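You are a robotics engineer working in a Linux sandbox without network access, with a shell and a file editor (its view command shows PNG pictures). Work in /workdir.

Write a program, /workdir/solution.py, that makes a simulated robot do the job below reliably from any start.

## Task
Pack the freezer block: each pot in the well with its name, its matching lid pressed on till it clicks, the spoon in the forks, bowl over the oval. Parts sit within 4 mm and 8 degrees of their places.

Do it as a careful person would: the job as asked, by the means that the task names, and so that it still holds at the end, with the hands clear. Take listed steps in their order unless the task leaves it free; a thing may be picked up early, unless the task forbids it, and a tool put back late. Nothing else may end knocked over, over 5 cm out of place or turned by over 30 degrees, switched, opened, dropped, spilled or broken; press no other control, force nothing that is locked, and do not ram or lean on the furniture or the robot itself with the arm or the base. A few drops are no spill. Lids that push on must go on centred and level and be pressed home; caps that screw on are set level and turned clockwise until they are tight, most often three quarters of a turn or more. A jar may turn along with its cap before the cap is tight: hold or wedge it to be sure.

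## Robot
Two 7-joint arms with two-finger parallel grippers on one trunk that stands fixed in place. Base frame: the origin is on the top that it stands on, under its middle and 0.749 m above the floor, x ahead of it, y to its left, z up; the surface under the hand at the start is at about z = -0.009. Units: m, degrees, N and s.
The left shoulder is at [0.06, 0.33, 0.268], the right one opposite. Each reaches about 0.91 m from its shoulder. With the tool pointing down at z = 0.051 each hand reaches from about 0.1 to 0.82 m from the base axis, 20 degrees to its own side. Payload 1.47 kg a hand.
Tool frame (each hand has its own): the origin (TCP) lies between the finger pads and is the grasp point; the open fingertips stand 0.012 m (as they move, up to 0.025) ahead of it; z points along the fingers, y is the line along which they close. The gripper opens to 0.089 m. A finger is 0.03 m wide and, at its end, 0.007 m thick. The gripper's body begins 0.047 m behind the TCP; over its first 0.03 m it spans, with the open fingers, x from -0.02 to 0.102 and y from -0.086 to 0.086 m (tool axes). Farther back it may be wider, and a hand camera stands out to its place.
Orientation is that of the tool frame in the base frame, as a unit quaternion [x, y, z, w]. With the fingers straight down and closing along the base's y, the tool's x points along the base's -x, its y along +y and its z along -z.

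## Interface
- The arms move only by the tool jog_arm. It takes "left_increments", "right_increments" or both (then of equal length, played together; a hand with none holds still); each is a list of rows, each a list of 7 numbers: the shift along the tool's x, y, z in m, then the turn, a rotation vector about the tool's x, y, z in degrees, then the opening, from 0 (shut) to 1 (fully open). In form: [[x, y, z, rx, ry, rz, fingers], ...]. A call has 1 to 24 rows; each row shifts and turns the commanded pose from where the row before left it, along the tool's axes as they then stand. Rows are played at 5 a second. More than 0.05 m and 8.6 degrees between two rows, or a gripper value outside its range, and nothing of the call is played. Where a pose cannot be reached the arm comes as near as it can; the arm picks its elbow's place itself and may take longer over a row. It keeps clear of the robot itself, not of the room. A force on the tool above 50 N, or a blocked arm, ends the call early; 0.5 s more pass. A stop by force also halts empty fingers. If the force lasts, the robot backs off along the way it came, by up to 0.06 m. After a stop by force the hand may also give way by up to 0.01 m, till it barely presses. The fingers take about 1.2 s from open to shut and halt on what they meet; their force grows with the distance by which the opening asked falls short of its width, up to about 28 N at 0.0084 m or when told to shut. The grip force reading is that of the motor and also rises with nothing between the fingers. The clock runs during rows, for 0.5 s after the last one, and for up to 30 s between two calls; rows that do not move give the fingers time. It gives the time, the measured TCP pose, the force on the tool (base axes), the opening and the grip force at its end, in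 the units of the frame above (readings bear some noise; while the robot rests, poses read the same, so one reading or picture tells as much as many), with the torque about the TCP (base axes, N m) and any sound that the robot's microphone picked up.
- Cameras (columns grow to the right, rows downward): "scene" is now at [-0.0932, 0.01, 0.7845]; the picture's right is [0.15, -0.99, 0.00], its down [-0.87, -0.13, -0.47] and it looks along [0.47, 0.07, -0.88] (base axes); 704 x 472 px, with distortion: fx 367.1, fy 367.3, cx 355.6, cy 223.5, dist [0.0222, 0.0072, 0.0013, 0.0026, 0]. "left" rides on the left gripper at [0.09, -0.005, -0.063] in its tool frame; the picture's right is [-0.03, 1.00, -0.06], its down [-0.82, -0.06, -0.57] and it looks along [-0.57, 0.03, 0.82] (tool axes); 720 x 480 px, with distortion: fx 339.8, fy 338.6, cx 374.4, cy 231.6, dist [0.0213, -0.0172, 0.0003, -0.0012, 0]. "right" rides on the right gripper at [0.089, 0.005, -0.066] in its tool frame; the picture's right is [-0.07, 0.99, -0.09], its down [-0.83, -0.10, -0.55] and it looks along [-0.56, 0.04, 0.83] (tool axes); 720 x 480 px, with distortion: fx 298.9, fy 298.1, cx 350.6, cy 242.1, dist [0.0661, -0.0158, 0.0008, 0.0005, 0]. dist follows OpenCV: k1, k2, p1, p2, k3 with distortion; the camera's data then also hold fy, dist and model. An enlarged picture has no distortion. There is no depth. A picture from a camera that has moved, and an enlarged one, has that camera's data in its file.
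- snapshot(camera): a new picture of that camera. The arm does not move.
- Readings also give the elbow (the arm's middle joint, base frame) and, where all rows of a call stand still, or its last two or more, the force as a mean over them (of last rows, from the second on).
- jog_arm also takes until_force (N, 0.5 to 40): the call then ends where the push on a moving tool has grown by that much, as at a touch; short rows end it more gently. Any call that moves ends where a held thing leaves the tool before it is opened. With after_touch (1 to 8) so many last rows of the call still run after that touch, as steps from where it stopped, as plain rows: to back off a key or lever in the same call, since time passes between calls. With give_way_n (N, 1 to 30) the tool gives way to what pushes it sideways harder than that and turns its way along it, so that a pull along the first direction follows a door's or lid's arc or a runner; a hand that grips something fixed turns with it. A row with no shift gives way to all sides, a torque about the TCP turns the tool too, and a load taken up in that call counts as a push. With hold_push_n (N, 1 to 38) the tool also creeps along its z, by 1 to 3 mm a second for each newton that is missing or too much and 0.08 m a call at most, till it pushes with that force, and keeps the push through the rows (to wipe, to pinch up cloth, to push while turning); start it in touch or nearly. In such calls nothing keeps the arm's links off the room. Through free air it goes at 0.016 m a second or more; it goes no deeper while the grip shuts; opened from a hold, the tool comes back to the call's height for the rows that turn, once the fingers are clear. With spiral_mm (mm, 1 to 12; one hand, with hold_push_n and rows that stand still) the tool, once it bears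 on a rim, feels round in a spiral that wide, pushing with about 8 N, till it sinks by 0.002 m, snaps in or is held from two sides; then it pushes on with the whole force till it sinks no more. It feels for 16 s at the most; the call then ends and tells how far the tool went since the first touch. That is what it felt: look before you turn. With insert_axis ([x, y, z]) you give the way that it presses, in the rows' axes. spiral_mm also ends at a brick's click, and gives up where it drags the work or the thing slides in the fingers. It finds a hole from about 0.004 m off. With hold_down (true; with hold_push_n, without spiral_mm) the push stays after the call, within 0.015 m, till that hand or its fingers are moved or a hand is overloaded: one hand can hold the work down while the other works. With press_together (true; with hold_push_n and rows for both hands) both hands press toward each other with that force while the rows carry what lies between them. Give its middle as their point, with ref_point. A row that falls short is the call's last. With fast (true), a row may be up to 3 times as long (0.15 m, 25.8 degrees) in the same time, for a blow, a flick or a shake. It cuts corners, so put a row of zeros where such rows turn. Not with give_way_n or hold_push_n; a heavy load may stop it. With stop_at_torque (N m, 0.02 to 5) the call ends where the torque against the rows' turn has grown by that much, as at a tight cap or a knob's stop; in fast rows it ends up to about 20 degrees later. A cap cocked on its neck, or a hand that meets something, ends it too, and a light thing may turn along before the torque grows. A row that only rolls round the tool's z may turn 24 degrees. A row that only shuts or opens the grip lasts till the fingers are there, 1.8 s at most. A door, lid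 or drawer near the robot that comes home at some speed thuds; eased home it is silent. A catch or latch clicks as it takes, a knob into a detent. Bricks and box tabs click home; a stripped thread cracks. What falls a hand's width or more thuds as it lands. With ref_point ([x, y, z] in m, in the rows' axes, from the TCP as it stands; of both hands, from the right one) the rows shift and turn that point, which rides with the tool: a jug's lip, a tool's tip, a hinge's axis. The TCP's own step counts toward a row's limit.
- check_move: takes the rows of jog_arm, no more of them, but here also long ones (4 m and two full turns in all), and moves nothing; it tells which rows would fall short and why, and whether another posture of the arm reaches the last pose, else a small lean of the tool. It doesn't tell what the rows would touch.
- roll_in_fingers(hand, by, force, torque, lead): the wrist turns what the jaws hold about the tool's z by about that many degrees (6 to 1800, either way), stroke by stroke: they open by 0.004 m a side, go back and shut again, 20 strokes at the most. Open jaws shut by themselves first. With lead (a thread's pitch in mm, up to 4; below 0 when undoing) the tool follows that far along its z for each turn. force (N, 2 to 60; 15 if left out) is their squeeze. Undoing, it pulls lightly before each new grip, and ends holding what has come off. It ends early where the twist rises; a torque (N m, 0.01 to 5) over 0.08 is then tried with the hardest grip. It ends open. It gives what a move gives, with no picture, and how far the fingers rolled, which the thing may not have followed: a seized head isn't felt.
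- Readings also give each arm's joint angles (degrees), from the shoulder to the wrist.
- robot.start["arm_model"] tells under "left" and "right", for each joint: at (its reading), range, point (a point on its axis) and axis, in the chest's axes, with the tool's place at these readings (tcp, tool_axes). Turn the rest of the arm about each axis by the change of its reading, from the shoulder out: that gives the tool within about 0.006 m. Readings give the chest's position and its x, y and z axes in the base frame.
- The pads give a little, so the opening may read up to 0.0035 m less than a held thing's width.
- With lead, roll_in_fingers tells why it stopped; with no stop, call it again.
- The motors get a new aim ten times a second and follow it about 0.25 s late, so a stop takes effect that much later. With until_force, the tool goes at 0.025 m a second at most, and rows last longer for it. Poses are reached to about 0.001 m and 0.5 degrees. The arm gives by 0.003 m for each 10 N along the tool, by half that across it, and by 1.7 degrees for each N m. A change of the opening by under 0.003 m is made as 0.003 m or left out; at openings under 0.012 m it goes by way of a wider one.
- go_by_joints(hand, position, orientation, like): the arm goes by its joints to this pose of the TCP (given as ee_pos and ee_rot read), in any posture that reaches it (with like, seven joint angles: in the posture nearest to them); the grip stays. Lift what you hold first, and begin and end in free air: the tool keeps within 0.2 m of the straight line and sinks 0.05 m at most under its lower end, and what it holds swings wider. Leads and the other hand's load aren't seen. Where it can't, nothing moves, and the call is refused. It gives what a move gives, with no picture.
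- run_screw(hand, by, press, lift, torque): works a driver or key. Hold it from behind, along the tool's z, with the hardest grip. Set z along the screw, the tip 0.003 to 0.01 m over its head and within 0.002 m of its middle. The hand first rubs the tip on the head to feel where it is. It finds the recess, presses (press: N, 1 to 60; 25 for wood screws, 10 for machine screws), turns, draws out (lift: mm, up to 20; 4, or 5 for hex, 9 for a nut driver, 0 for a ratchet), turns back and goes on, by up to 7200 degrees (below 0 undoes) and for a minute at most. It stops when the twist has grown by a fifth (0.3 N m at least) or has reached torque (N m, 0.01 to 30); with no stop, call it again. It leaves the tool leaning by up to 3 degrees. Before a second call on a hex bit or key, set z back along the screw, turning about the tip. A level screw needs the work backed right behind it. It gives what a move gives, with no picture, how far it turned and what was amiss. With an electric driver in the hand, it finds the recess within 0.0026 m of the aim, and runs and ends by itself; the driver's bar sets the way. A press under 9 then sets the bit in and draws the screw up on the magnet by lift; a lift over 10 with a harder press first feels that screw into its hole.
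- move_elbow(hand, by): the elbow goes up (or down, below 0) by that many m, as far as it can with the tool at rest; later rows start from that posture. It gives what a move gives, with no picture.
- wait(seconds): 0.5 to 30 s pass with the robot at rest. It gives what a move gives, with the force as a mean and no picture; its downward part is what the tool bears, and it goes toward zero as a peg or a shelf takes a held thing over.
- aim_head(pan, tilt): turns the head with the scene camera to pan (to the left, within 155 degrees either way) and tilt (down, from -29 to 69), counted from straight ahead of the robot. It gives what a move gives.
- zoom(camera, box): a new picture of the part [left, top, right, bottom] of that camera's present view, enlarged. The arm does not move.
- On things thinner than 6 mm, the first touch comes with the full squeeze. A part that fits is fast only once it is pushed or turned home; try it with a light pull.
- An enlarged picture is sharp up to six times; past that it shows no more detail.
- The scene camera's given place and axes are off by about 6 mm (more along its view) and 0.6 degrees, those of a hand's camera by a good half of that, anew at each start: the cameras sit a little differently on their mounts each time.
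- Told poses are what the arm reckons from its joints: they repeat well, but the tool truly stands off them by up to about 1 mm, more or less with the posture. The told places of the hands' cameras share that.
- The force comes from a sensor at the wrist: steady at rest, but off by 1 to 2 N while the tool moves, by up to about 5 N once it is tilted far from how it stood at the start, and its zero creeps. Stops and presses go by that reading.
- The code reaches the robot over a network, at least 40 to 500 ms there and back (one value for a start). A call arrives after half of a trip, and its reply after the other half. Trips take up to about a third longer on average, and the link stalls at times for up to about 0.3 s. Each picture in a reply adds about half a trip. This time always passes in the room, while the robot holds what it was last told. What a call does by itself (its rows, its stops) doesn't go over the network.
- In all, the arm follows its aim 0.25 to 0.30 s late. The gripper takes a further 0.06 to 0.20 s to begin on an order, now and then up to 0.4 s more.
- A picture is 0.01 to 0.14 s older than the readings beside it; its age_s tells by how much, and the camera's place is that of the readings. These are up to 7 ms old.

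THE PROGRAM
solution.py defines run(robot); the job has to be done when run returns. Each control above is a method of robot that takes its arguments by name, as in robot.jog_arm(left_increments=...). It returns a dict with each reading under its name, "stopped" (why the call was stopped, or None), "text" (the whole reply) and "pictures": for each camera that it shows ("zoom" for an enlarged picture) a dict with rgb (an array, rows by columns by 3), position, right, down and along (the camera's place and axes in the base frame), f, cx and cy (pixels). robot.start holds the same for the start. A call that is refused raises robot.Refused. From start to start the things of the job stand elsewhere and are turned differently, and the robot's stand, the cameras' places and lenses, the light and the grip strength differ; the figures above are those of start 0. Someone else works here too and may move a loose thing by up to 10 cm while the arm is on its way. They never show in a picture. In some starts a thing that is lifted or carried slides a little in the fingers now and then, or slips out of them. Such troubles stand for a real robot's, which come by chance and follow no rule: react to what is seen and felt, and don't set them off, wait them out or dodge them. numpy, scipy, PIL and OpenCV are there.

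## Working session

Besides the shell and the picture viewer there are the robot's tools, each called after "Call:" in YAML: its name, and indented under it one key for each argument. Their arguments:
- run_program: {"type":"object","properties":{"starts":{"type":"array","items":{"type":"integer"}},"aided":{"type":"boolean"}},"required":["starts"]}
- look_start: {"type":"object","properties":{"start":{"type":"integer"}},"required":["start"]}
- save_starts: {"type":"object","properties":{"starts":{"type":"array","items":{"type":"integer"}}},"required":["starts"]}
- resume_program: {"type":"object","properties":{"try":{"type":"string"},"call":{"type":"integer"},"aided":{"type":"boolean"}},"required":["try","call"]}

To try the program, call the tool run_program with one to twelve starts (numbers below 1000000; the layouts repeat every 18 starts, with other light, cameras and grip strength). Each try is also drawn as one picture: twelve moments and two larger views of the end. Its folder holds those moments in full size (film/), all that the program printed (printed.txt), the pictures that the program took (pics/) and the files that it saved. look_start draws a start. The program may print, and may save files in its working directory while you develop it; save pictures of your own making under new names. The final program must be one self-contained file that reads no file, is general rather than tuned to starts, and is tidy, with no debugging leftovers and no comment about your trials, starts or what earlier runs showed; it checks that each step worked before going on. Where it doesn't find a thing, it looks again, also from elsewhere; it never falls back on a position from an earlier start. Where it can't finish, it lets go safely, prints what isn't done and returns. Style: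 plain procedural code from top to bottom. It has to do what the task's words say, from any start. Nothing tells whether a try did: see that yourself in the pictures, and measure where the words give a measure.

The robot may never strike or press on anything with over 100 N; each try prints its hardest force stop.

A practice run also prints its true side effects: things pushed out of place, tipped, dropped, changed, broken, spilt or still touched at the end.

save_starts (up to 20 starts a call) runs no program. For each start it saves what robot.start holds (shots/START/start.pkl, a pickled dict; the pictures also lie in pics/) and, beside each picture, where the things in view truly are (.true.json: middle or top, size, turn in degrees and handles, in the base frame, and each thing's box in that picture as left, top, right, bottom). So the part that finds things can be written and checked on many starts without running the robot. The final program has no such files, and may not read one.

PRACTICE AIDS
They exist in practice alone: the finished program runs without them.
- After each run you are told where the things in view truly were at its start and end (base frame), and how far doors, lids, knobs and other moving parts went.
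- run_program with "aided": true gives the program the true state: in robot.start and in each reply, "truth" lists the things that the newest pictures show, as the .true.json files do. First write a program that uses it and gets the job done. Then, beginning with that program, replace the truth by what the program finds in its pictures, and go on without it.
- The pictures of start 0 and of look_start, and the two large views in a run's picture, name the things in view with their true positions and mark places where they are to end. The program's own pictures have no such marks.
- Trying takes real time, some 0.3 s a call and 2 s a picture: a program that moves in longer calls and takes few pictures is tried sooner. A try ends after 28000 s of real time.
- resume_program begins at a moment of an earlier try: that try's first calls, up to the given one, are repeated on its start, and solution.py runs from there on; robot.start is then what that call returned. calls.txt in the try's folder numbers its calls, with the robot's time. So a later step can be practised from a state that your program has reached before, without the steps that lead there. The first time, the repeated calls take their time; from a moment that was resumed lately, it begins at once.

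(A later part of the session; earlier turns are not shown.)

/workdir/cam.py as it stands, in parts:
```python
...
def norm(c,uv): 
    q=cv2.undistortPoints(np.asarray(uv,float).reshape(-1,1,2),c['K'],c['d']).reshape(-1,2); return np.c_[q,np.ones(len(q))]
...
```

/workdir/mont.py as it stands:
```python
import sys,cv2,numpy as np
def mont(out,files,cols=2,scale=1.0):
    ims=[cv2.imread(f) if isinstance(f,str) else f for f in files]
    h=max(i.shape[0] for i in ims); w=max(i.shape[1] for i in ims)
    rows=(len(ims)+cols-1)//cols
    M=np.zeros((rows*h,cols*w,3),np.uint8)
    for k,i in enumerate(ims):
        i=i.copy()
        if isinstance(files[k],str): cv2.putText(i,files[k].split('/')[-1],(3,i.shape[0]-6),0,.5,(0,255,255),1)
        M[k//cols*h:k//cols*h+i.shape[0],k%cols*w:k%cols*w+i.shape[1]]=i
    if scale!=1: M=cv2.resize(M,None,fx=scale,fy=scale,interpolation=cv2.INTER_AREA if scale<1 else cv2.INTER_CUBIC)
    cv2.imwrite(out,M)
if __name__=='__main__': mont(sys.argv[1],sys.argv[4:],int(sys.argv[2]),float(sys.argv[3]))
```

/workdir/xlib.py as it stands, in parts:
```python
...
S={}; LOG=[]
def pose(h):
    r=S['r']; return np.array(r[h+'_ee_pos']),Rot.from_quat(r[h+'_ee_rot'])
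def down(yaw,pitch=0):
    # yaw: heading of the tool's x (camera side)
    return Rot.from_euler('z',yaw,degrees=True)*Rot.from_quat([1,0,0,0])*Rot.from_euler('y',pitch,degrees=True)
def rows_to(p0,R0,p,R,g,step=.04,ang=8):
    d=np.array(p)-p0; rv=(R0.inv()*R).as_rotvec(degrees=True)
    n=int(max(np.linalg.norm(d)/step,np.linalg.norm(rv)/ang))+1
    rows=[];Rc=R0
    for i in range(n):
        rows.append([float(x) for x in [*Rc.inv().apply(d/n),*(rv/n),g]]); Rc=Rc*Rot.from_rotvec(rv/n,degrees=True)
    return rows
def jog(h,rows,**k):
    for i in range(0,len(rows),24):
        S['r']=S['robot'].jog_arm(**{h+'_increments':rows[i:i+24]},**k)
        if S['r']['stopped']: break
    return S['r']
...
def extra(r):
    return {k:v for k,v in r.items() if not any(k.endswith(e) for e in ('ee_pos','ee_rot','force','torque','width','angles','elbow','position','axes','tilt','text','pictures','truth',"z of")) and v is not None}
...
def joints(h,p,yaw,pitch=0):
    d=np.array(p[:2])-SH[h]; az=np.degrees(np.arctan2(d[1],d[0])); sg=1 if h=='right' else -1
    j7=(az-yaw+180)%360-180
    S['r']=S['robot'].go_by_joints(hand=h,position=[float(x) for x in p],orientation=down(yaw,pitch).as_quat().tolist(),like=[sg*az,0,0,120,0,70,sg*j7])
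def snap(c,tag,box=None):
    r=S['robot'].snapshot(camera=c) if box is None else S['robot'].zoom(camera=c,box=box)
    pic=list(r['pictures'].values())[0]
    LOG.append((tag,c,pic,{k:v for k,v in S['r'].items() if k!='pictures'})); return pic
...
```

View /workdir/v/a.png

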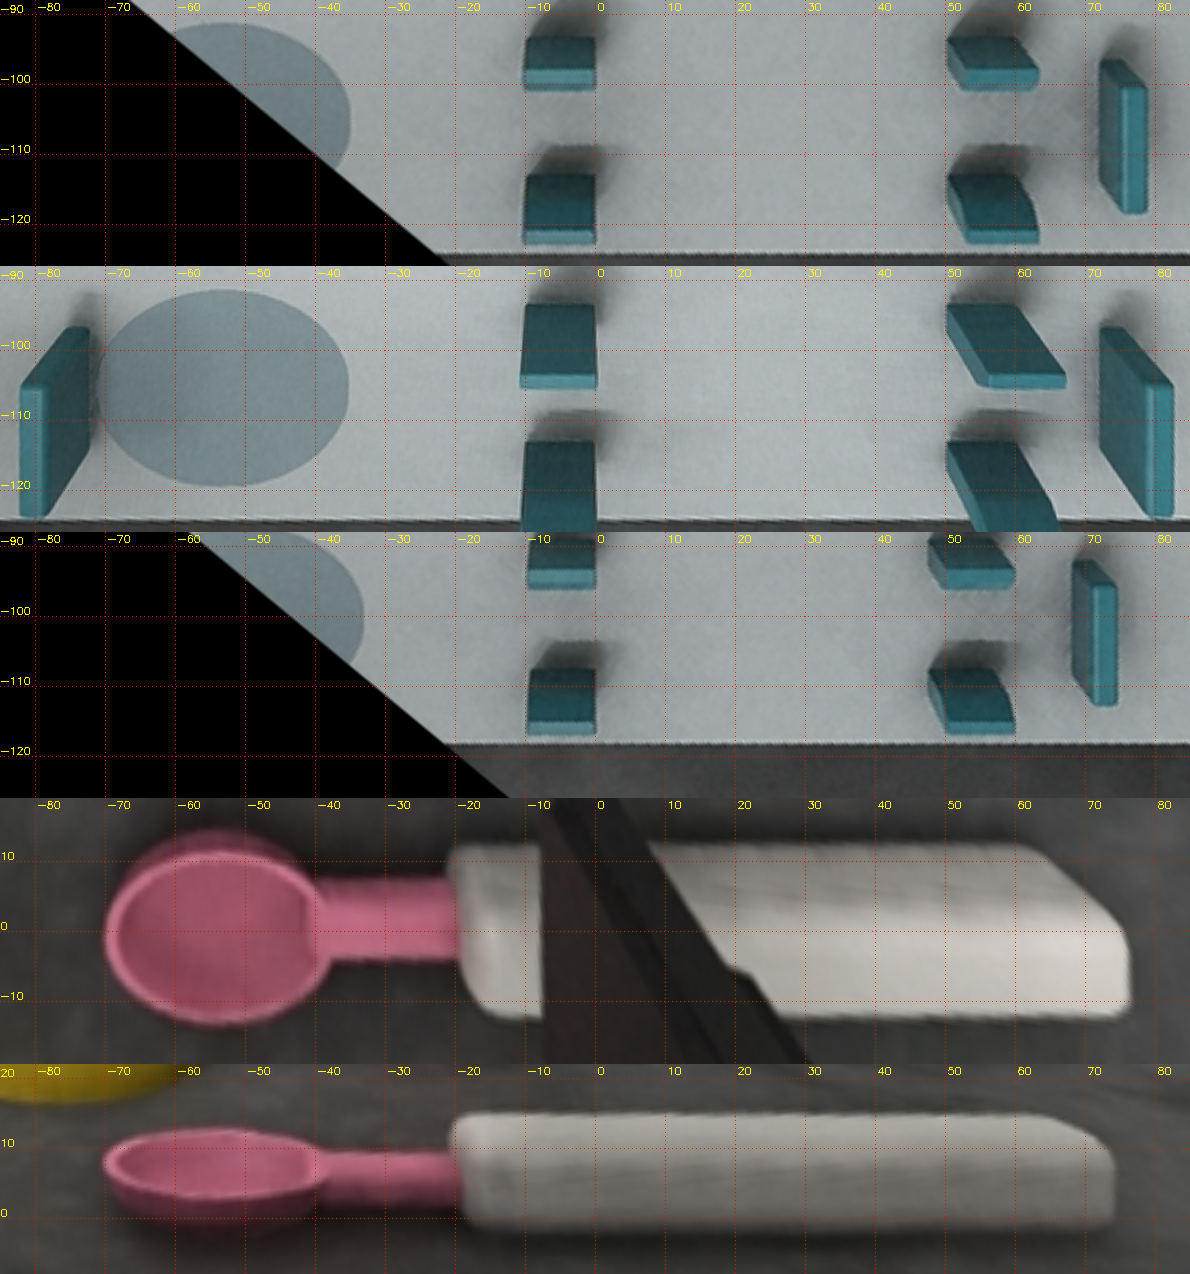

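View /workdir/v/b.png

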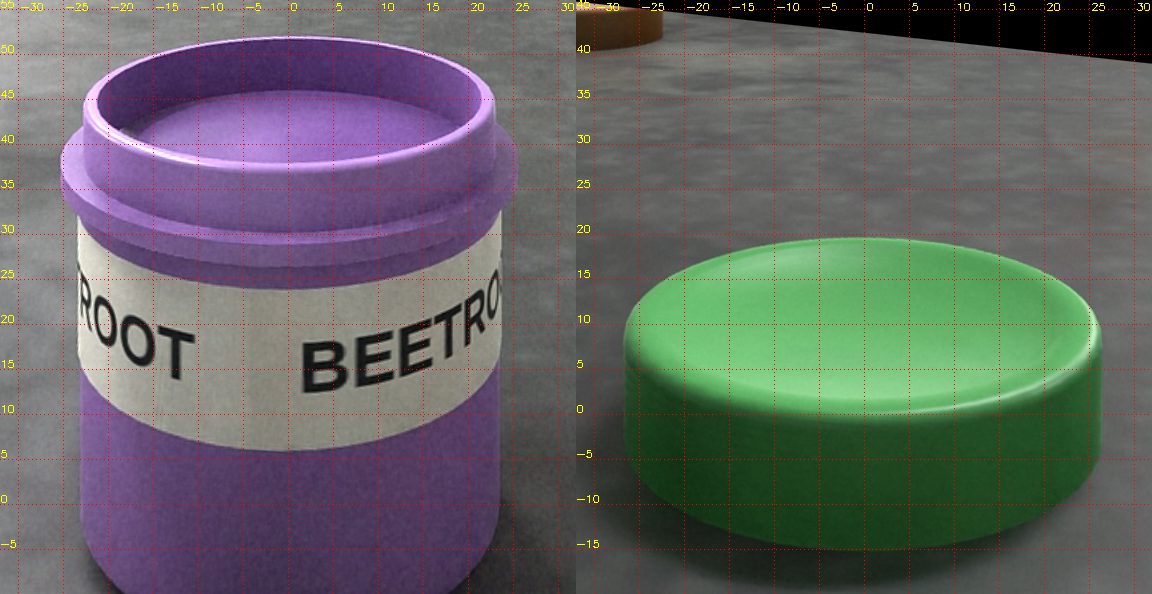

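```bash
cd /workdir; cat >> xlib.py <<'E'
CMD={}
def mv(h,p,R,g=1.0,step=.04,**k):
    p0,R0=CMD.get(h) or pose(h); p=np.array(p,float)
    r=jog(h,rows_to(p0,R0,p,R,g,step)+([] if k else [[0,0,0,0,0,0,g]]),**k)
    if r['stopped']:
        d=(p-p0)/np.linalg.norm(p-p0); p=p0+d*((pose(h)[0]-p0)@d)
    CMD[h]=(p,R); return r
def grip(h,g): return jog(h,[[0,0,0,0,0,0,g]]*3)
def sh(h,tag=''):
    r=S['r']; e=extra(r); e.pop('stopped',0); print(tag,r[h+'_ee_pos'],r[h+'_contact_force'],r[h+'_torque'],r[h+'_width'],r[h+'_grip_force'],{k:(str(v)[:200] if 'as much as' not in str(v) else '') for k,v in e.items() if k!='time_s'})
def tru(n):
    r=S['robot'].wait(seconds=.5)
    for t in r['truth']: S.setdefault('T',{})[t['name']]=t
    return S['T'][n]
def brief(n): t=tru(n); print('   ',n,t['centre'],t['tilt'],t['foot_top_z'])
E
cat > x2.py <<'E'
def main(robot):
    z0=-.0093; sc=1.018; yaw=-1.55594; c,s=np.cos(yaw),np.sin(yaw)
    def B(u,v): return np.array([.33578+(c*u-s*v)*sc/1e3,.15163+(s*u+c*v)*sc/1e3])
    tru('pea pot')
    joints('right',[.33,-.45,.3],-25); joints('left',[.4,.33,.2],0)
    h='left'
    for n,w,off,y in (('carrot',(-80,41),(0,0),45),('pea',(0,41),(.0015,0),0),('beetroot',(80,41),(0,.002),0),('tomato',(0,-41),(.003,0),40),('lentil',(80,-41),(0,0),0)):
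        n+=' pot'; p=tru(n)['centre'][:2]; R=down(y)
        mv(h,[*p,.12],R,.8); snap(h,'hover'); p=tru(n)['centre'][:2]; mv(h,[*p,.12],R,.8)
        mv(h,[*p,z0+.051],R,.8); snap(h,'down'); grip(h,.45); sh(h,n+' grip')
        mv(h,[*p,.12],R,.45); q=B(*w)+off; R=down(0); mv(h,[*q,.12],R,.45); snap(h,'held'); sh(h,' held'); brief(n)
        if S['r'][h+'_width']<.043: continue
        mv(h,[*q,z0+.051+.03],R,.45); snap(h,'held2'); sh(h,' over %s'%q.round(4))
        mv(h,[*q,z0+.051],R,.45,step=.002,until_force=6); sh(h,' in')
        grip(h,.45); sh(h,' rest'); grip(h,.72); mv(h,[*q,.12],R,.72); snap(h,'after'); brief(n)
    mv(h,[.3,.5,.3],down(35)); h='right'
    for k,(n,w,off,y) in enumerate((('purple',(80,41),(0,0),20),('green',(0,41),(.0015,0),90),('red',(0,-41),(0,.003),-20))):
        n+=' pot lid'; p=tru(n)['centre'][:2]; R=down(y)
        mv(h,[*p,.11],R,.8); snap(h,'hover'); p=tru(n)['centre'][:2]; mv(h,[*p,.11],R,.8)
        mv(h,[*p,z0+.025],R,.8); snap(h,'down'); grip(h,.48); sh(h,n+' grip')
        mv(h,[*p,.11],R,.48); q=B(*w)+off; R=down(90); mv(h,[*q,.11],R,.48); snap(h,'held'); sh(h,' held'); brief(n)
        if S['r'][h+'_width']<.046: continue
        mv(h,[*q,z0+.025+.06],R,.48); snap(h,'held2'); sh(h,' over %s'%q.round(4))
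        mv(h,[*q,z0+.025+.035],R,.48,step=.0015,until_force=3); sh(h,' touch')
        for i in range(6):
            mv(h,CMD[h][0]-[0,0,.002],R,.48); sh(h,' push'); 
        snap(h,'pushed'); brief(n)
        mv(h,CMD[h][0]+[0,0,.006],R,.48); sh(h,' ease')
        grip(h,.72); mv(h,[*q,.12],R,.72); snap(h,'after'); brief(n)
        grip(h,.2); mv(h,[*q,z0+.025+.07],R,.2); mv(h,[*q,z0+.025+.045],R,.2,step=.0015,until_force=3); sh(h,' top')
        mv(h,[*q,z0+.025+.03],R,.2,step=.0015,until_force=36); sh(h,' press')
        grip(h,.2); sh(h,' rest')
        mv(h,[*q,.12],R,.2); grip(h,.8); sh(h,' up'); snap(h,'after'); brief(n)
    snap('scene','scene')
E
cat xlib.py x2.py > solution.py
```

```text
(no output)
```

Call:
run_program:
  starts: [0]
  aided: true

```text
start 0: the program ran to its end; ended at 317 s after 200 calls; force stops 0; side effects: none; picture: runs/006_start0/film.png
truly, at the start (base frame, m): freezer block middle [0.314, 0.151, 0.01], turned -89.0 degrees; carrot pot middle [0.552, 0.25, 0.014], turned -111.0 degrees; pea pot middle [0.47, 0.12, 0.014], turned -115.0 degrees; beetroot pot middle [0.423, 0.397, 0.014], turned 172.0 degrees; pumpkin pot middle [0.085, 0.18, 0.014], turned 24.0 degrees; tomato pot middle [0.284, 0.523, 0.014], turned 6.0 degrees; lentil pot middle [0.606, 0.313, 0.014], turned 15.0 degrees; weaning spoon middle [0.262, -0.243, -0.002], turned 0.0 degrees; orange pot lid middle [0.112, 0.005, -0.003], turned -178.0 degrees; green pot lid middle [0.381, -0.1, -0.003], turned -21.0 degrees; purple pot lid middle [0.492, -0.196, -0.003], turned -132.0 degrees; yellow pot lid middle [0.25, -0.329, -0.003], turned -137.0 degrees; red pot lid middle [0.327, -0.356, -0.003], turned -17.0 degrees;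 brown pot lid middle [0.118, -0.186, -0.003], turned 172.0 degrees
truly, at the end (base frame, m): freezer block middle [0.314, 0.152, 0.01], turned -89.0 degrees; carrot pot middle [0.403, 0.219, 0.038], turned -154.0 degrees; pea pot middle [0.377, 0.153, 0.022], turned -112.0 degrees; beetroot pot middle [0.387, 0.071, 0.03], turned 143.0 degrees; pumpkin pot middle [0.085, 0.18, 0.014], turned 24.0 degrees; tomato pot middle [0.294, 0.152, 0.022], turned -36.0 degrees; weaning spoon middle [0.262, -0.243, -0.002], turned 0.0 degrees; orange pot lid middle [0.112, 0.005, -0.003], turned -178.0 degrees; green pot lid middle [0.453, 0.162, -0.003], turned -135.0 degrees; purple pot lid middle [0.315, 0.077, 0.021], turned -127.0 degrees; yellow pot lid middle [0.25, -0.329, -0.003], turned -137.0 degrees; red pot lid middle [0.319, 0.159, 0.038], turned 97.0 degrees; brown pot lid middle [0.118, -0.186, -0.003], turned 172.0 degrees; desk calendar middle [0.671, 0.569, 0.056], turned -40.0 degrees
```

```bash
cd /workdir; cat runs/006_start0/printed.txt | cut -c1-260| sed 's/ *$//'
```

```text
carrot pot grip [0.5518, 0.2492, 0.0423] [0.0, 0.0, 0.3] [0.0, 0.0, 0.02] 0.0505 26.5 {}
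 held [0.3757, 0.234, 0.1198] [0.2, 0.0, -0.1] [0.0, 0.02, 0.0] 0.04 0.0 {'stopped in row 7 (left hand)': 'the held thing left the tool; the commanded pose is now the measured one'}
    carrot pot [0.402, 0.216, 0.038] 0 [0.015, 0.062]
pea pot grip [0.4686, 0.1196, 0.0421] [-0.2, -0.3, 0.1] [0.03, -0.01, 0.01] 0.0505 26.3 {}
 held [0.3785, 0.1525, 0.1198] [0.2, -0.3, -0.6] [0.04, 0.03, 0.01] 0.0505 26.0 {}
    pea pot [0.38, 0.152, 0.091] 0 [0.068, 0.115]
 over [0.379  0.1523] [0.3779, 0.1526, 0.0713] [-0.2, -0.2, -0.8] [0.0, -0.03, 0.02] 0.0505 26.8 {}
 in [0.3775, 0.1523, 0.0632] [-0.8, -0.1, -0.1] [0.03, -0.01, 0.02] 0.0505 26.2 {'stopped in row 7 (left hand)': ''}
 rest [0.3779, 0.1522, 0.0634] [-2.5, -0.2, 0.9] [0.01, 0.11, 0.01] 0.0505 26.0 {}
    pea pot [0.377, 0.152, 0.022] 0 [-0.001, 0.046]
beetroot pot grip [0.425, 0.3973, 0.0425] [0.1, -0.4, 0.2] [0.06, 0.01, 0.01] 0.05 24.1 {}
 held [0.3774, 0.0734, 0.1207] [-0.3, -0.3, -0.9] [0.05, -0.04, 0.01] 0.05 23.7 {}
    beetroot pot [0.375, 0.073, 0.092] 0 [0.069, 0.115]
 over [0.3787 0.0728] [0.3766, 0.0738, 0.072] [-0.4, -0.2, -0.5] [0.04, -0.06, 0.01] 0.05 24.3 {}
 in [0.3787, 0.0725, 0.0635] [-0.4, -1.6, -0.1] [-0.04, -0.05, 0.03] 0.05 24.0 {'stopped in row 8 (left hand)': ''}
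 rest [0.3779, 0.0729, 0.0642] [1.6, -1.8, 0.4] [-0.06, -0.12, 0.01] 0.05 24.0 {}
    beetroot pot [0.383, 0.072, 0.03] 39 [-0.01, 0.071]
tomato pot grip [0.2876, 0.5251, 0.0424] [-0.1, -0.5, 0.0] [0.06, -0.02, 0.0] 0.0495 24.2 {}
 held [0.2959, 0.1527, 0.1194] [-0.2, -0.2, -1.0] [0.01, -0.03, 0.02] 0.0495 25.4 {}
    tomato pot [0.292, 0.153, 0.091] 0 [0.068, 0.115]
 over [0.297 0.151] [0.296, 0.153, 0.0716] [-0.2, -0.6, -1.0] [0.07, -0.03, 0.01] 0.0495 24.3 {}
 in [0.2977, 0.1516, 0.0503] [0.0, -3.1, 0.2] [-0.03, -0.07, 0.05] 0.0495 24.0 {'stopped in row 14 (left hand)': ''}
 rest [0.2976, 0.1516, 0.0504] [2.0, -2.6, -1.0] [-0.01, -0.1, 0.01] 0.0495 24.0 {}
    tomato pot [0.293, 0.151, 0.022] 0 [-0.001, 0.046]
lentil pot grip [0.6073, 0.311, 0.0431] [0.0, -0.1, 0.3] [0.05, -0.03, 0.01] 0.05 26.2 {}
 held [0.2929, 0.0715, 0.1191] [0.0, -0.5, -0.1] [0.07, 0.01, 0.02] 0.0395 0.0 {}
    lentil pot [0.608, 0.307, 0.015] 87 [-0.018, 0.049]
purple pot lid grip [0.4921, -0.1955, 0.0159] [0.1, 0.0, 0.5] [0.02, -0.01, -0.01] 0.0525 23.7 {}
 held [0.3781, 0.0706, 0.11] [0.3, -0.4, -0.1] [0.06, 0.04, 0.0] 0.0525 23.5 {}
    purple pot lid [0.378, 0.07, 0.091] 0 [0.085, 0.097]
 over [0.3787 0.0708] [0.3796, 0.0718, 0.0788] [-0.2, -0.6, 5.4] [-0.01, -0.07, 0.01] 0.0525 24.3 {}
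 touch [0.3791, 0.0714, 0.0787] [0.0, -0.1, 1.6] [-0.01, 0.01, 0.0] 0.0525 24.2 {'stopped in row 3 (right hand)': ''}
 push [0.379, 0.0719, 0.0786] [0.0, -0.5, 4.1] [-0.01, -0.02, -0.01] 0.0525 24.2 {}
 push [0.3797, 0.0721, 0.0788] [0.1, -0.5, 7.0] [-0.01, 0.02, 0.0] 0.0525 24.5 {}
 push [0.3805, 0.0735, 0.0787] [-0.1, -0.5, 9.9] [-0.02, -0.05, -0.01] 0.0525 24.5 {}
 push [0.381, 0.0739, 0.0787] [0.0, -0.7, 12.9] [0.0, -0.05, 0.0] 0.0525 24.2 {}
 push [0.3812, 0.0742, 0.0784] [0.0, -0.5, 15.3] [-0.01, -0.05, 0.0] 0.0525 24.6 {}
 push [0.3815, 0.0749, 0.0772] [0.1, -0.4, 15.1] [0.01, -0.03, -0.01] 0.0525 24.5 {}
    purple pot lid [0.381, 0.075, 0.06] 2 [0.053, 0.068]
 ease [0.3792, 0.0724, 0.0762] [-0.2, -0.1, 6.8] [0.01, 0.02, 0.0] 0.0525 24.1 {}
    purple pot lid [0.315, 0.077, 0.021] 180 [0.015, 0.027]
 top [0.3794, 0.071, 0.0842] [0.1, 0.0, 0.3] [0.01, 0.0, 0.01] 0.018 0.0 {'stopped in row 4 (right hand)': ''}
 press [0.386, 0.0739, 0.0813] [0.1, -0.3, -0.3] [0.04, 0.02, 0.0] 0.0227 0.1 {'stopped in row 18 (right hand)': ''}
 rest [0.3863, 0.0739, 0.0827] [0.1, 0.0, 0.3] [0.01, 0.01, 0.0] 0.018 0.0 {}
 up [0.3855, 0.0743, 0.1209] [-0.1, -0.1, 0.2] [0.02, -0.01, -0.01] 0.0707 0.0 {}
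    purple pot lid [0.315, 0.077, 0.021] 180 [0.015, 0.027]
green pot lid grip [0.3895, -0.0971, 0.0153] [0.1, -0.2, 0.6] [0.02, 0.0, 0.0] 0.0527 26.1 {}
 held [0.3862, 0.1546, 0.1112] [0.0, -0.1, 0.0] [0.02, 0.0, 0.0] 0.0527 26.0 {}
    green pot lid [0.386, 0.151, 0.092] 0 [0.086, 0.099]
 over [0.379  0.1523] [0.3869, 0.1552, 0.0769] [0.1, -0.2, 0.0] [0.03, 0.01, 0.0] 0.0527 26.1 {}
 touch [0.3877, 0.1557, 0.0705] [-0.1, -0.4, 0.9] [0.06, 0.0, 0.0] 0.0527 26.0 {'stopped in row 8 (right hand)': ''}
 push [0.3878, 0.1558, 0.0705] [-0.3, 0.3, 3.2] [0.02, 0.04, 0.0] 0.0527 25.8 {}
 push [0.388, 0.156, 0.0705] [-1.3, -1.3, 6.7] [-0.06, 0.09, 0.0] 0.0527 26.1 {}
 push [0.3884, 0.1565, 0.0703] [-1.6, -2.2, 9.5] [-0.07, 0.15, 0.01] 0.0527 25.2 {}
 push [0.3886, 0.157, 0.0702] [-1.8, -3.8, 12.9] [-0.1, 0.19, 0.03] 0.0527 25.8 {}
 push [0.3888, 0.1572, 0.0696] [-2.1, -3.7, 15.1] [-0.09, 0.23, 0.01] 0.0527 25.6 {}
 push [0.3891, 0.1574, 0.0692] [-2.2, -4.0, 16.6] [-0.15, 0.3, 0.03] 0.0532 26.4 {}
    green pot lid [0.389, 0.154, 0.051] 2 [0.044, 0.059]
 ease [0.3888, 0.1572, 0.0693] [0.9, 0.6, 7.2] [0.01, 0.1, -0.01] 0.0532 25.9 {}
    green pot lid [0.403, 0.158, 0.038] 47 [0.008, 0.069]
 top [0.3877, 0.1555, 0.0803] [0.1, 0.0, 0.4] [0.0, 0.0, 0.01] 0.018 0.3 {'stopped in row 7 (right hand)': ''}
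 press [0.394, 0.1581, 0.0665] [-1.0, -9.1, 30.9] [-0.54, -0.41, -0.02] 0.024 15.2 {}
 rest [0.3941, 0.1583, 0.0665] [-0.9, -9.0, 30.8] [-0.49, -0.42, -0.02] 0.024 15.6 {}
 up [0.3863, 0.1536, 0.1196] [-0.1, 0.1, 0.3] [-0.01, -0.02, -0.01] 0.0707 0.0 {}
    green pot lid [0.453, 0.162, -0.003] 180 [-0.009, 0.003]
red pot lid grip [0.3331, -0.3539, 0.0138] [-1.6, -0.9, 6.2] [0.02, 0.08, 0.02] 0.0527 25.4 {}
 held [0.3009, 0.1564, 0.1074] [0.1, 0.0, 0.1] [0.0, 0.01, 0.0] 0.0527 25.8 {}
    red pot lid [0.301, 0.151, 0.09] 2 [0.083, 0.098]
 over [0.294 0.154] [0.3024, 0.1564, 0.0727] [0.1, 0.0, 0.2] [0.01, 0.01, 0.0] 0.0527 25.4 {}
 touch [0.3021, 0.1565, 0.0696] [0.0, 0.1, 0.8] [-0.02, 0.01, 0.0] 0.0527 25.0 {'stopped in row 4 (right hand)': ''}
 push [0.3024, 0.157, 0.0693] [-0.5, -0.9, 4.2] [-0.01, 0.07, 0.03] 0.0527 25.1 {}
 push [0.3026, 0.157, 0.0691] [-1.0, -1.9, 7.7] [-0.01, 0.18, 0.03] 0.0527 25.2 {}
 push [0.3028, 0.1573, 0.069] [-1.3, -2.4, 9.3] [-0.09, 0.2, 0.04] 0.0527 25.0 {}
 push [0.3027, 0.1576, 0.0687] [-2.0, -4.4, 13.5] [-0.16, 0.28, 0.07] 0.0527 25.7 {}
 push [0.3028, 0.1578, 0.0685] [-1.3, -5.6, 17.1] [-0.26, 0.39, 0.07] 0.0527 25.2 {}
 push [0.3029, 0.1579, 0.0684] [-1.6, -5.9, 20.4] [-0.29, 0.49, 0.06] 0.0527 25.1 {}
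    red pot lid [0.303, 0.153, 0.052] 1 [0.045, 0.058]
 ease [0.303, 0.1577, 0.0686] [0.0, -0.5, 9.1] [-0.08, 0.26, 0.01] 0.0527 25.5 {}
    red pot lid [0.306, 0.152, 0.047] 21 [0.031, 0.063]
 top [0.3019, 0.1565, 0.0859] [-0.2, 0.2, 1.3] [0.01, 0.02, 0.0] 0.018 0.3 {'stopped in row 3 (right hand)': ''}
 press [0.3019, 0.161, 0.0835] [0.2, -0.6, 3.8] [-0.03, 0.06, 0.03] 0.0175 0.0 {'stopped in row 16 (right hand)': ''}
 rest [0.3019, 0.1609, 0.0835] [0.1, -0.2, 3.7] [-0.04, 0.04, 0.0] 0.0175 0.0 {}
 up [0.3005, 0.1606, 0.1189] [0.1, -0.1, 0.0] [0.01, 0.01, 0.0] 0.0712 0.1 {}
    red pot lid [0.319, 0.159, 0.038] 47 [0.011, 0.065]
```

```bash
cd /workdir; python3 -c "
import pickle
from mont import *
L=pickle.load(open('runs/006_start0/log.pkl','rb'))
print([(i,l[0]) for i,l in enumerate(L)])
mont('v/a.png',[L[i][2]['rgb'][...,::-1] for i in (4,5,6,7,19,20,23,30,len(L)-1)],3,.66)
"; sed -n 72,88p runs/006_start0/calls.txt
```

```text
[(0, 'hover'), (1, 'down'), (2, 'held'), (3, 'hover'), (4, 'down'), (5, 'held'), (6, 'held2'), (7, 'after'), (8, 'hover'), (9, 'down'), (10, 'held'), (11, 'held2'), (12, 'after'), (13, 'hover'), (14, 'down'), (15, 'held'), (16, 'held2'), (17, 'after'), (18, 'hover'), (19, 'down'), (20, 'held'), (21, 'hover'), (22, 'down'), (23, 'held'), (24, 'held2'), (25, 'pushed'), (26, 'after'), (27, 'after'), (28, 'hover'), (29, 'down'), (30, 'held'), (31, 'held2'), (32, 'pushed'), (33, 'after'), (34, 'after'), (35, 'hover'), (36, 'down'), (37, 'held'), (38, 'held2'), (39, 'pushed'), (40, 'after'), (41, 'after'), (42, 'scene')]
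72 115.2 s jog_arm
73 116.7 s jog_arm
74 117.1 s snapshot
75 118.9 s wait
76 120.2 s wait
77 123.2 s jog_arm
78 123.6 s snapshot
79 125.2 s wait
80 126.6 s jog_arm
81 128.2 s jog_arm
82 128.6 s snapshot
83 130.9 s jog_arm
84 132.4 s jog_arm
85 135.6 s jog_arm
86 136.0 s snapshot
87 137.6 s wait
88 141.1 s jog_arm
```

View /workdir/v/a.png

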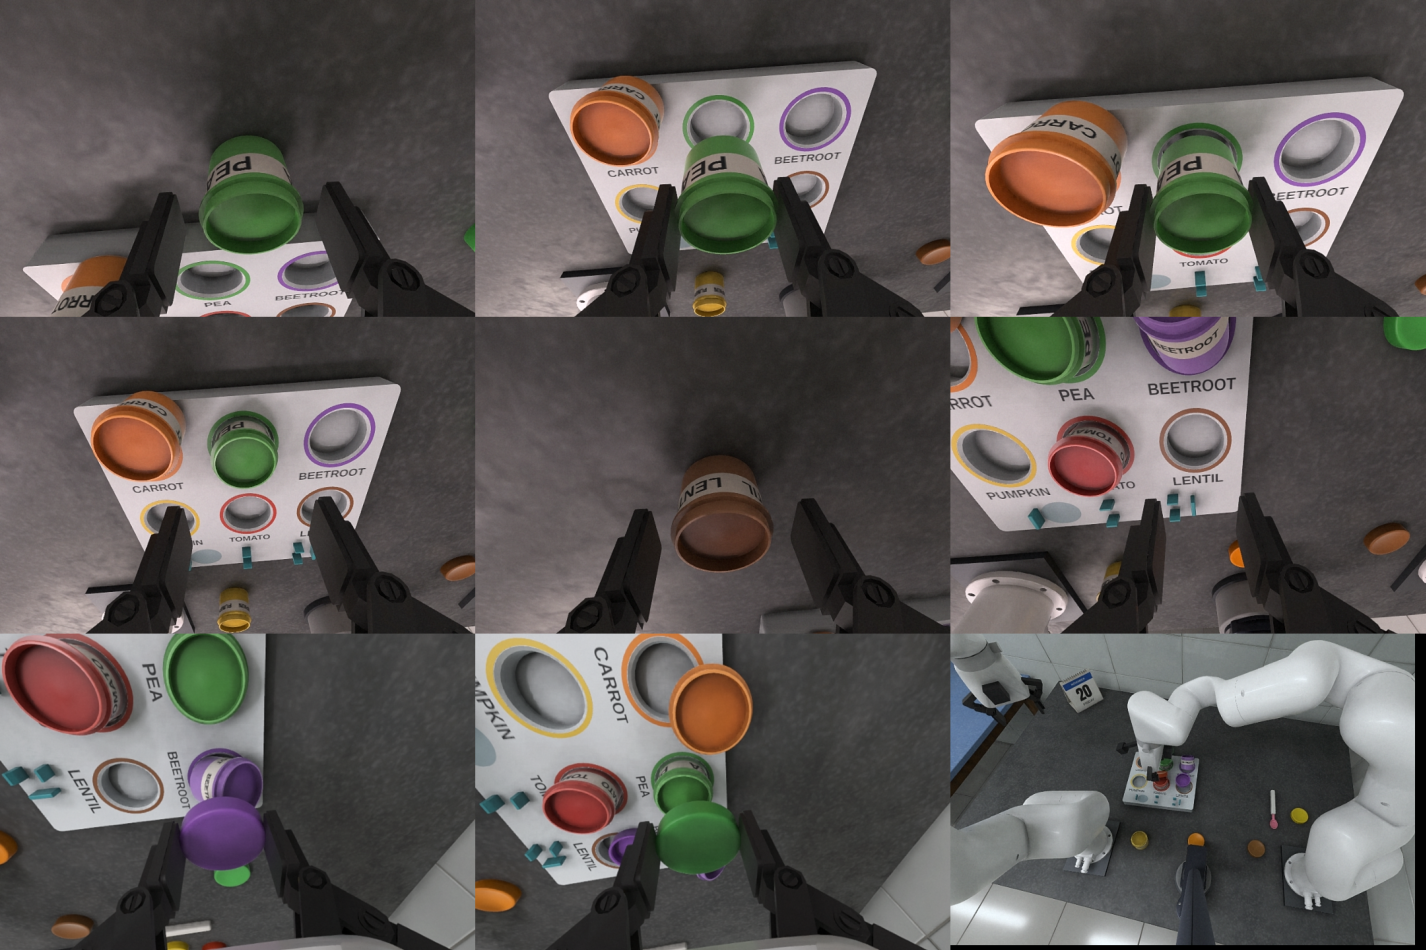

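```bash
cd /workdir; cat >> xlib.py <<'E'
def jt(h,p,yaw):
    joints(h,p,yaw); CMD[h]=(np.array(p,float),down(yaw))
E
cat > x2.py <<'E'
def main(robot):
    z0=-.0093; sc=1.018; yaw=-1.55594; c,s=np.cos(yaw),np.sin(yaw)
    def B(u,v): return np.array([.33578+(c*u-s*v)*sc/1e3,.15163+(s*u+c*v)*sc/1e3])
    tru('pea pot')
    jt('right',[.33,-.45,.3],-25); h='left'
    rng=np.random.default_rng(0)
    for i in range(3):
        jt(h,[.4+.02*i,.2,.15],20*i); print('j',((pose(h)[0]-CMD[h][0])*1e3).round(1))
        for k in range(6):
            d=np.r_[rng.uniform(-.0006,.0006,2),-.003]; p=pose(h)[0]; mv(h,CMD[h][0]+d,CMD[h][1],1,step=.0016); print('  ',(d*1e3).round(1),((pose(h)[0]-p)*1e3).round(1),((pose(h)[0]-CMD[h][0])*1e3).round(1))
    for n,w,off,y,kw in (('carrot',(-80,41),(0,0),0,dict(give_way_n=2)),('pea',(0,41),(.002,0),0,dict(give_way_n=2)),('beetroot',(80,41),(0,.002),0,dict(give_way_n=3)),('tomato',(0,-41),(0,0),0,{}),('lentil',(80,-41),(0,.001),0,{})):
        n+=' pot'; p=tru(n)['centre'][:2]; R=down(y)
        jt(h,[*p,.12],y); p=tru(n)['centre'][:2]; mv(h,[*p,.12],R,.8)
        mv(h,[*p,z0+.051],R,.8); grip(h,.45)
        if mv(h,[*p,.11],R,.45)['stopped']: sh(h,'lost'); brief(n); mv(h,[*p,.12],R,.45); continue
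        q=B(*w)+off; R=down(0); mv(h,[*q,.11],R,.45); sh(h,n+' held'); brief(n)
        if S['r'][h+'_width']<.043: continue
        mv(h,[*q,z0+.051+.03],R,.45); sh(h,' over %s'%q.round(4))
        mv(h,[*q,z0+.051+.002],R,.45,step=.002,until_force=12,**kw); sh(h,' in'); print(S['r'][h+'_ee_rot'])
        grip(h,.45); sh(h,' rest'); grip(h,.72); mv(h,[*q,.12],R,.72); snap(h,'after'); brief(n)
    jt(h,[.3,.5,.3],35); h='right'
    for k,(n,w,off,y,kw) in enumerate((('purple',(80,41),(0,0),20,{}),('green',(0,41),(.0015,0),20,{}),('red',(0,-41),(0,.003),-20,{'spiral_mm':5}))):
        n+=' pot lid'; p=tru(n)['centre'][:2]; R=down(y)
        jt(h,[*p,.12],y); p=tru(n)['centre'][:2]; mv(h,[*p,.11],R,.8)
        mv(h,[*p,z0+.025],R,.8); grip(h,.48)
        if mv(h,[*p,.1],R,.48)['stopped']: sh(h,'lost'); brief(n); mv(h,[*p,.12],R,.45); continue
        q=B(*w)+off; R=down(90); mv(h,[*q,.1],R,.48); sh(h,n+' held'); brief(n)
        if S['r'][h+'_width']<.046: continue
        mv(h,[*q,z0+.025+.06],R,.48); snap(h,'held2'); sh(h,' over %s'%q.round(4))
        mv(h,[*q,z0+.025+.035],R,.48,step=.0015,until_force=3); sh(h,' touch')
        if kw:
            jog(h,[[0,0,0,0,0,0,.48]]*5,hold_push_n=12,**kw); sh(h,' spiral'); CMD[h]=(pose(h)[0],R); q=pose(h)[0][:2]
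        for i in range(6):
            mv(h,CMD[h][0]-[0,0,.002],R,.48); sh(h,' push'); 
        snap(h,'pushed'); brief(n)
        mv(h,CMD[h][0]+[0,0,.008],R,.48); sh(h,' ease')
        grip(h,.72); mv(h,[*q,.12],R,.72); snap(h,'after'); brief(n)
        grip(h,.2); mv(h,[*q,z0+.025+.07],R,.2); mv(h,[*q,z0+.025+.045],R,.2,step=.0015,until_force=3); sh(h,' top')
        mv(h,[*q,z0+.025+.03],R,.2,step=.0015,until_force=36); sh(h,' press')
        grip(h,.2); sh(h,' rest')
        mv(h,[*q,.12],R,.2); grip(h,.8); sh(h,' up'); snap(h,'after'); brief(n)
    snap('scene','scene')
E
cat xlib.py x2.py > solution.py
```

```text
(no output)
```

Call:
run_program:
  starts: [18]
  aided: true

```text
start 18: the program crashed; ended at 117 s after 72 calls; force stops 0; side effects: none; picture: runs/007_start18/film.png
truly, at the start (base frame, m): freezer block middle [0.314, 0.151, 0.01], turned -89.0 degrees; carrot pot middle [0.552, 0.25, 0.014], turned -111.0 degrees; pea pot middle [0.47, 0.12, 0.014], turned -115.0 degrees; beetroot pot middle [0.423, 0.397, 0.014], turned 172.0 degrees; pumpkin pot middle [0.085, 0.18, 0.014], turned 24.0 degrees; lentil pot middle [0.606, 0.313, 0.014], turned 15.0 degrees; weaning spoon middle [0.262, -0.243, -0.002], turned 0.0 degrees; orange pot lid middle [0.112, 0.005, -0.003], turned -178.0 degrees; green pot lid middle [0.381, -0.1, -0.003], turned -21.0 degrees; purple pot lid middle [0.492, -0.196, -0.003], turned -132.0 degrees; yellow pot lid middle [0.25, -0.329, -0.003], turned -137.0 degrees; red pot lid middle [0.327, -0.356, -0.003], turned -17.0 degrees; brown pot lid middle [0.118, -0.186, -0.003], turned 172.0 degrees; desk calendar middle [0.671, 0.569, 0.056], turned -40.0 degrees
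truly, at the end (base frame, m): freezer block middle [0.314, 0.151, 0.01], turned -89.0 degrees; carrot pot middle [0.376, 0.234, 0.022], turned -111.0 degrees; pea pot middle [0.378, 0.152, 0.022], turned -108.0 degrees; beetroot pot middle [0.379, 0.072, 0.022], turned 172.0 degrees; pumpkin pot middle [0.085, 0.18, 0.014], turned 24.0 degrees; tomato pot middle [0.284, 0.523, 0.014], turned 6.0 degrees; lentil pot middle [0.606, 0.313, 0.014], turned 15.0 degrees; weaning spoon middle [0.262, -0.243, -0.002], turned 0.0 degrees; orange pot lid middle [0.112, 0.005, -0.003], turned -178.0 degrees; green pot lid middle [0.381, -0.1, -0.003], turned -21.0 degrees; purple pot lid middle [0.492, -0.196, -0.003], turned -132.0 degrees; yellow pot lid middle [0.25, -0.329, -0.003], turned -137.0 degrees; red pot lid middle [0.327, -0.356, -0.003], turned -17.0 degrees; brown pot lid middle [0.118, -0.186, -0.003], turned 172.0 degrees
                                                                                                                                                                                                                                                                                                                                                                                                                                                                                                                                                                                                                                                                                                                                                                                                                                                                                                                                                                                                                                                                                                                                                                                                                                                                                                                                                                                                                                                                                                            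                                                                                                                                                                                                                                                                                                                                                                                                                                                                                                                    
Traceback (most recent call last):
  File "solution.py", line 38, in run
    try: main(robot)
         ~~~~^^^^^^^
  File "solution.py", line 68, in main
    n+=' pot'; p=tru(n)['centre'][:2]; R=down(y)
                 ~~~^^^
  File "solution.py", line 53, in tru
    return S['T'][n]
           ~~~~~~^^^
KeyError: 'tomato pot'
```

```bash
cd /workdir; cat runs/007_start18/printed.txt | cut -c1-330| sed 's/ *$//'
```

```text
j [-0.4  0.3 -0.1]
   [ 0.2 -0.3 -3. ] [ 0.6 -0.9 -3.1] [ 0.  -0.3 -0.2]
   [-0.6 -0.6 -3. ] [-1.1 -0.2 -2.9] [-0.5  0.1 -0.1]
   [ 0.4  0.5 -3. ] [ 0.7  0.  -3.5] [-0.2 -0.4 -0.6]
   [ 0.1  0.3 -3. ] [ 0.   0.9 -1.9] [-0.3  0.2  0.5]
   [ 0.1  0.5 -3. ] [ 0.  -0.1 -3.4] [-0.4 -0.4  0.1]
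   [ 0.4 -0.6 -3. ] [ 0.4 -0.2 -3.1] [-0.3 -0.   0. ]
j [-0.2 -0.2 -0.3]
   [ 0.4 -0.6 -3. ] [ 0.3  0.1 -3.2] [-0.3  0.5 -0.5]
   [ 0.3 -0.4 -3. ] [ 0.2 -0.6 -2.4] [-0.4  0.2  0.1]
   [ 0.4  0.  -3. ] [ 1.3  0.  -2.8] [0.5 0.2 0.3]
   [-0.2 -0.1 -3. ] [-1.  -0.4 -3.4] [-0.3 -0.1 -0.1]
   [-0.6 -0.5 -3. ] [ 0.3  0.  -3.2] [ 0.6  0.3 -0.3]
   [ 0.2  0.2 -3. ] [ 0.2 -0.1 -3.1] [ 0.6  0.1 -0.4]
j [-0.4  0.1 -0.4]
   [ 0.1 -0.1 -3. ] [-0.1  0.  -2.2] [-0.6  0.2  0.4]
   [ 0.6  0.6 -3. ] [ 1.1  0.1 -3.7] [-0.1 -0.2 -0.3]
   [ 0.2  0.2 -3. ] [ 0.  -0.1 -3.3] [-0.4 -0.5 -0.6]
   [ 0.2 -0.1 -3. ] [ 0.1  0.  -2.6] [-0.5 -0.4 -0.2]
   [-0.4  0.3 -3. ] [-0.1  0.3 -3.4] [-0.1 -0.4 -0.6]
   [ 0.  -0.2 -3. ] [ 0.1  0.  -2.2] [-0.1 -0.1  0.2]
carrot pot held [0.3766, 0.2337, 0.1098] [0.2, -0.2, -0.6] [0.03, 0.02, 0.0] 0.0504 23.1 {}
    carrot pot [0.377, 0.234, 0.082] 0 [0.058, 0.105]
 over [0.3763 0.2337] [0.3768, 0.2335, 0.0716] [0.1, 0.0, -0.6] [0.0, 0.0, 0.0] 0.0504 23.6 {}
 in [0.376, 0.2338, 0.0501] [-0.7, 0.3, 1.1] [0.01, 0.01, 0.0] 0.0504 23.5 {'stopped in row 14 (left hand)': ''}
[1.0, 0.0, 0.0, 0.001]
 rest [0.3765, 0.2337, 0.0501] [0.4, -0.1, 0.3] [0.0, 0.01, 0.0] 0.0504 23.5 {}
    carrot pot [0.376, 0.234, 0.022] 0 [-0.001, 0.046]
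pea pot held [0.3792, 0.1527, 0.11] [0.1, -0.1, -0.7] [0.01, 0.0, 0.0] 0.0504 22.2 {}
    pea pot [0.38, 0.153, 0.082] 0 [0.058, 0.105]
 over [0.3795 0.1523] [0.379, 0.1521, 0.0717] [-0.1, -0.1, -0.5] [0.0, -0.02, 0.0] 0.0504 22.1 {}
 in [0.378, 0.1523, 0.0624] [-1.1, -0.1, -0.3] [0.03, 0.11, 0.01] 0.0504 22.5 {'stopped in row 8 (left hand)': ''}
[1.0, 0.001, -0.001, 0.0]
 rest [0.3788, 0.1519, 0.0633] [-0.1, 0.1, -0.1] [-0.01, 0.02, 0.0] 0.0504 22.5 {}
    pea pot [0.378, 0.152, 0.022] 0 [-0.001, 0.046]
beetroot pot held [0.3788, 0.0723, 0.1096] [-0.1, -0.2, -0.8] [0.01, -0.02, -0.01] 0.05 20.7 {}
    beetroot pot [0.38, 0.073, 0.082] 0 [0.058, 0.105]
 over [0.3787 0.0728] [0.3788, 0.0729, 0.0713] [0.0, -0.1, -0.8] [0.01, -0.01, -0.01] 0.05 21.2 {}
 in [0.3779, 0.0715, 0.0502] [-0.5, -0.5, 0.8] [-0.04, -0.01, 0.01] 0.05 21.0 {'stopped in row 14 (left hand)': ''}
[1.0, 0.001, 0.001, 0.001]
 rest [0.3779, 0.0715, 0.0502] [-0.6, 0.0, 0.5] [-0.01, -0.03, 0.0] 0.05 21.7 {}
    beetroot pot [0.379, 0.072, 0.022] 0 [-0.001, 0.046]

Traceback (most recent call last):
  File "solution.py", line 38, in run
    try: main(robot)
         ~~~~^^^^^^^
  File "solution.py", line 68, in main
    n+=' pot'; p=tru(n)['centre'][:2]; R=down(y)
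                 ~~~^^^
  File "solution.py", line 53, in tru
    return S['T'][n]
           ~~~~~~^^^
KeyError: 'tomato pot'
```

```bash
cd /workdir; python3 - <<'E'
s=open('x2.py').read()
a=s.index("    jt('right',[.33"); b=s.index("    jt(h,[.3,.5,.3],35)")
s=s[:a]+"    h='left'\n"+s[b:].replace("('red',(0,-41),(0,.003),-20","('red',(-80,41),(0,.003),-20").replace("h='right'\n","h='right'; snap('scene','s'); S['T']['red pot lid']={'centre':[.327,-.356]}\n")
open('x3.py','w').write(s)
E
cat xlib.py x3.py > solution.py
```

```text
(no output)
```

Call:
resume_program:
  try: "007_start18"
  call: 71
  aided: true

```text
start 18: the program ran to its end; ended at 294 s after 107 calls; force stops 0; side effects: none; picture: runs/008_start18/film.png
truly, at the start (base frame, m): freezer block middle [0.314, 0.151, 0.01], turned -89.0 degrees; carrot pot middle [0.552, 0.25, 0.014], turned -111.0 degrees; pea pot middle [0.47, 0.12, 0.014], turned -115.0 degrees; beetroot pot middle [0.423, 0.397, 0.014], turned 172.0 degrees; pumpkin pot middle [0.085, 0.18, 0.014], turned 24.0 degrees; lentil pot middle [0.606, 0.313, 0.014], turned 15.0 degrees; weaning spoon middle [0.262, -0.243, -0.002], turned 0.0 degrees; orange pot lid middle [0.112, 0.005, -0.003], turned -178.0 degrees; green pot lid middle [0.381, -0.1, -0.003], turned -21.0 degrees; purple pot lid middle [0.492, -0.196, -0.003], turned -132.0 degrees; yellow pot lid middle [0.25, -0.329, -0.003], turned -137.0 degrees; red pot lid middle [0.327, -0.356, -0.003], turned -17.0 degrees; brown pot lid middle [0.118, -0.186, -0.003], turned 172.0 degrees; desk calendar middle [0.671, 0.569, 0.056], turned -40.0 degrees
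truly, at the end (base frame, m): freezer block middle [0.315, 0.152, 0.01], turned -89.0 degrees; carrot pot middle [0.377, 0.235, 0.022], turned -107.0 degrees; pea pot middle [0.378, 0.154, 0.022], turned -110.0 degrees; beetroot pot middle [0.38, 0.072, 0.022], turned 172.0 degrees; pumpkin pot middle [0.085, 0.18, 0.014], turned 24.0 degrees; tomato pot middle [0.284, 0.523, 0.014], turned 6.0 degrees; lentil pot middle [0.606, 0.313, 0.014], turned 15.0 degrees; weaning spoon middle [0.262, -0.243, -0.002], turned 0.0 degrees; orange pot lid middle [0.112, 0.005, -0.003], turned -178.0 degrees; green pot lid middle [0.378, 0.154, 0.046], turned 49.0 degrees; purple pot lid middle [0.38, 0.072, 0.046], turned -61.0 degrees; yellow pot lid middle [0.25, -0.329, -0.003], turned -137.0 degrees; red pot lid middle [0.377, 0.235, 0.046], turned 94.0 degrees; brown pot lid middle [0.118, -0.186, -0.003], turned 172.0 degrees; desk calendar middle [0.671, 0.569, 0.056], turned -40.0 degrees
```

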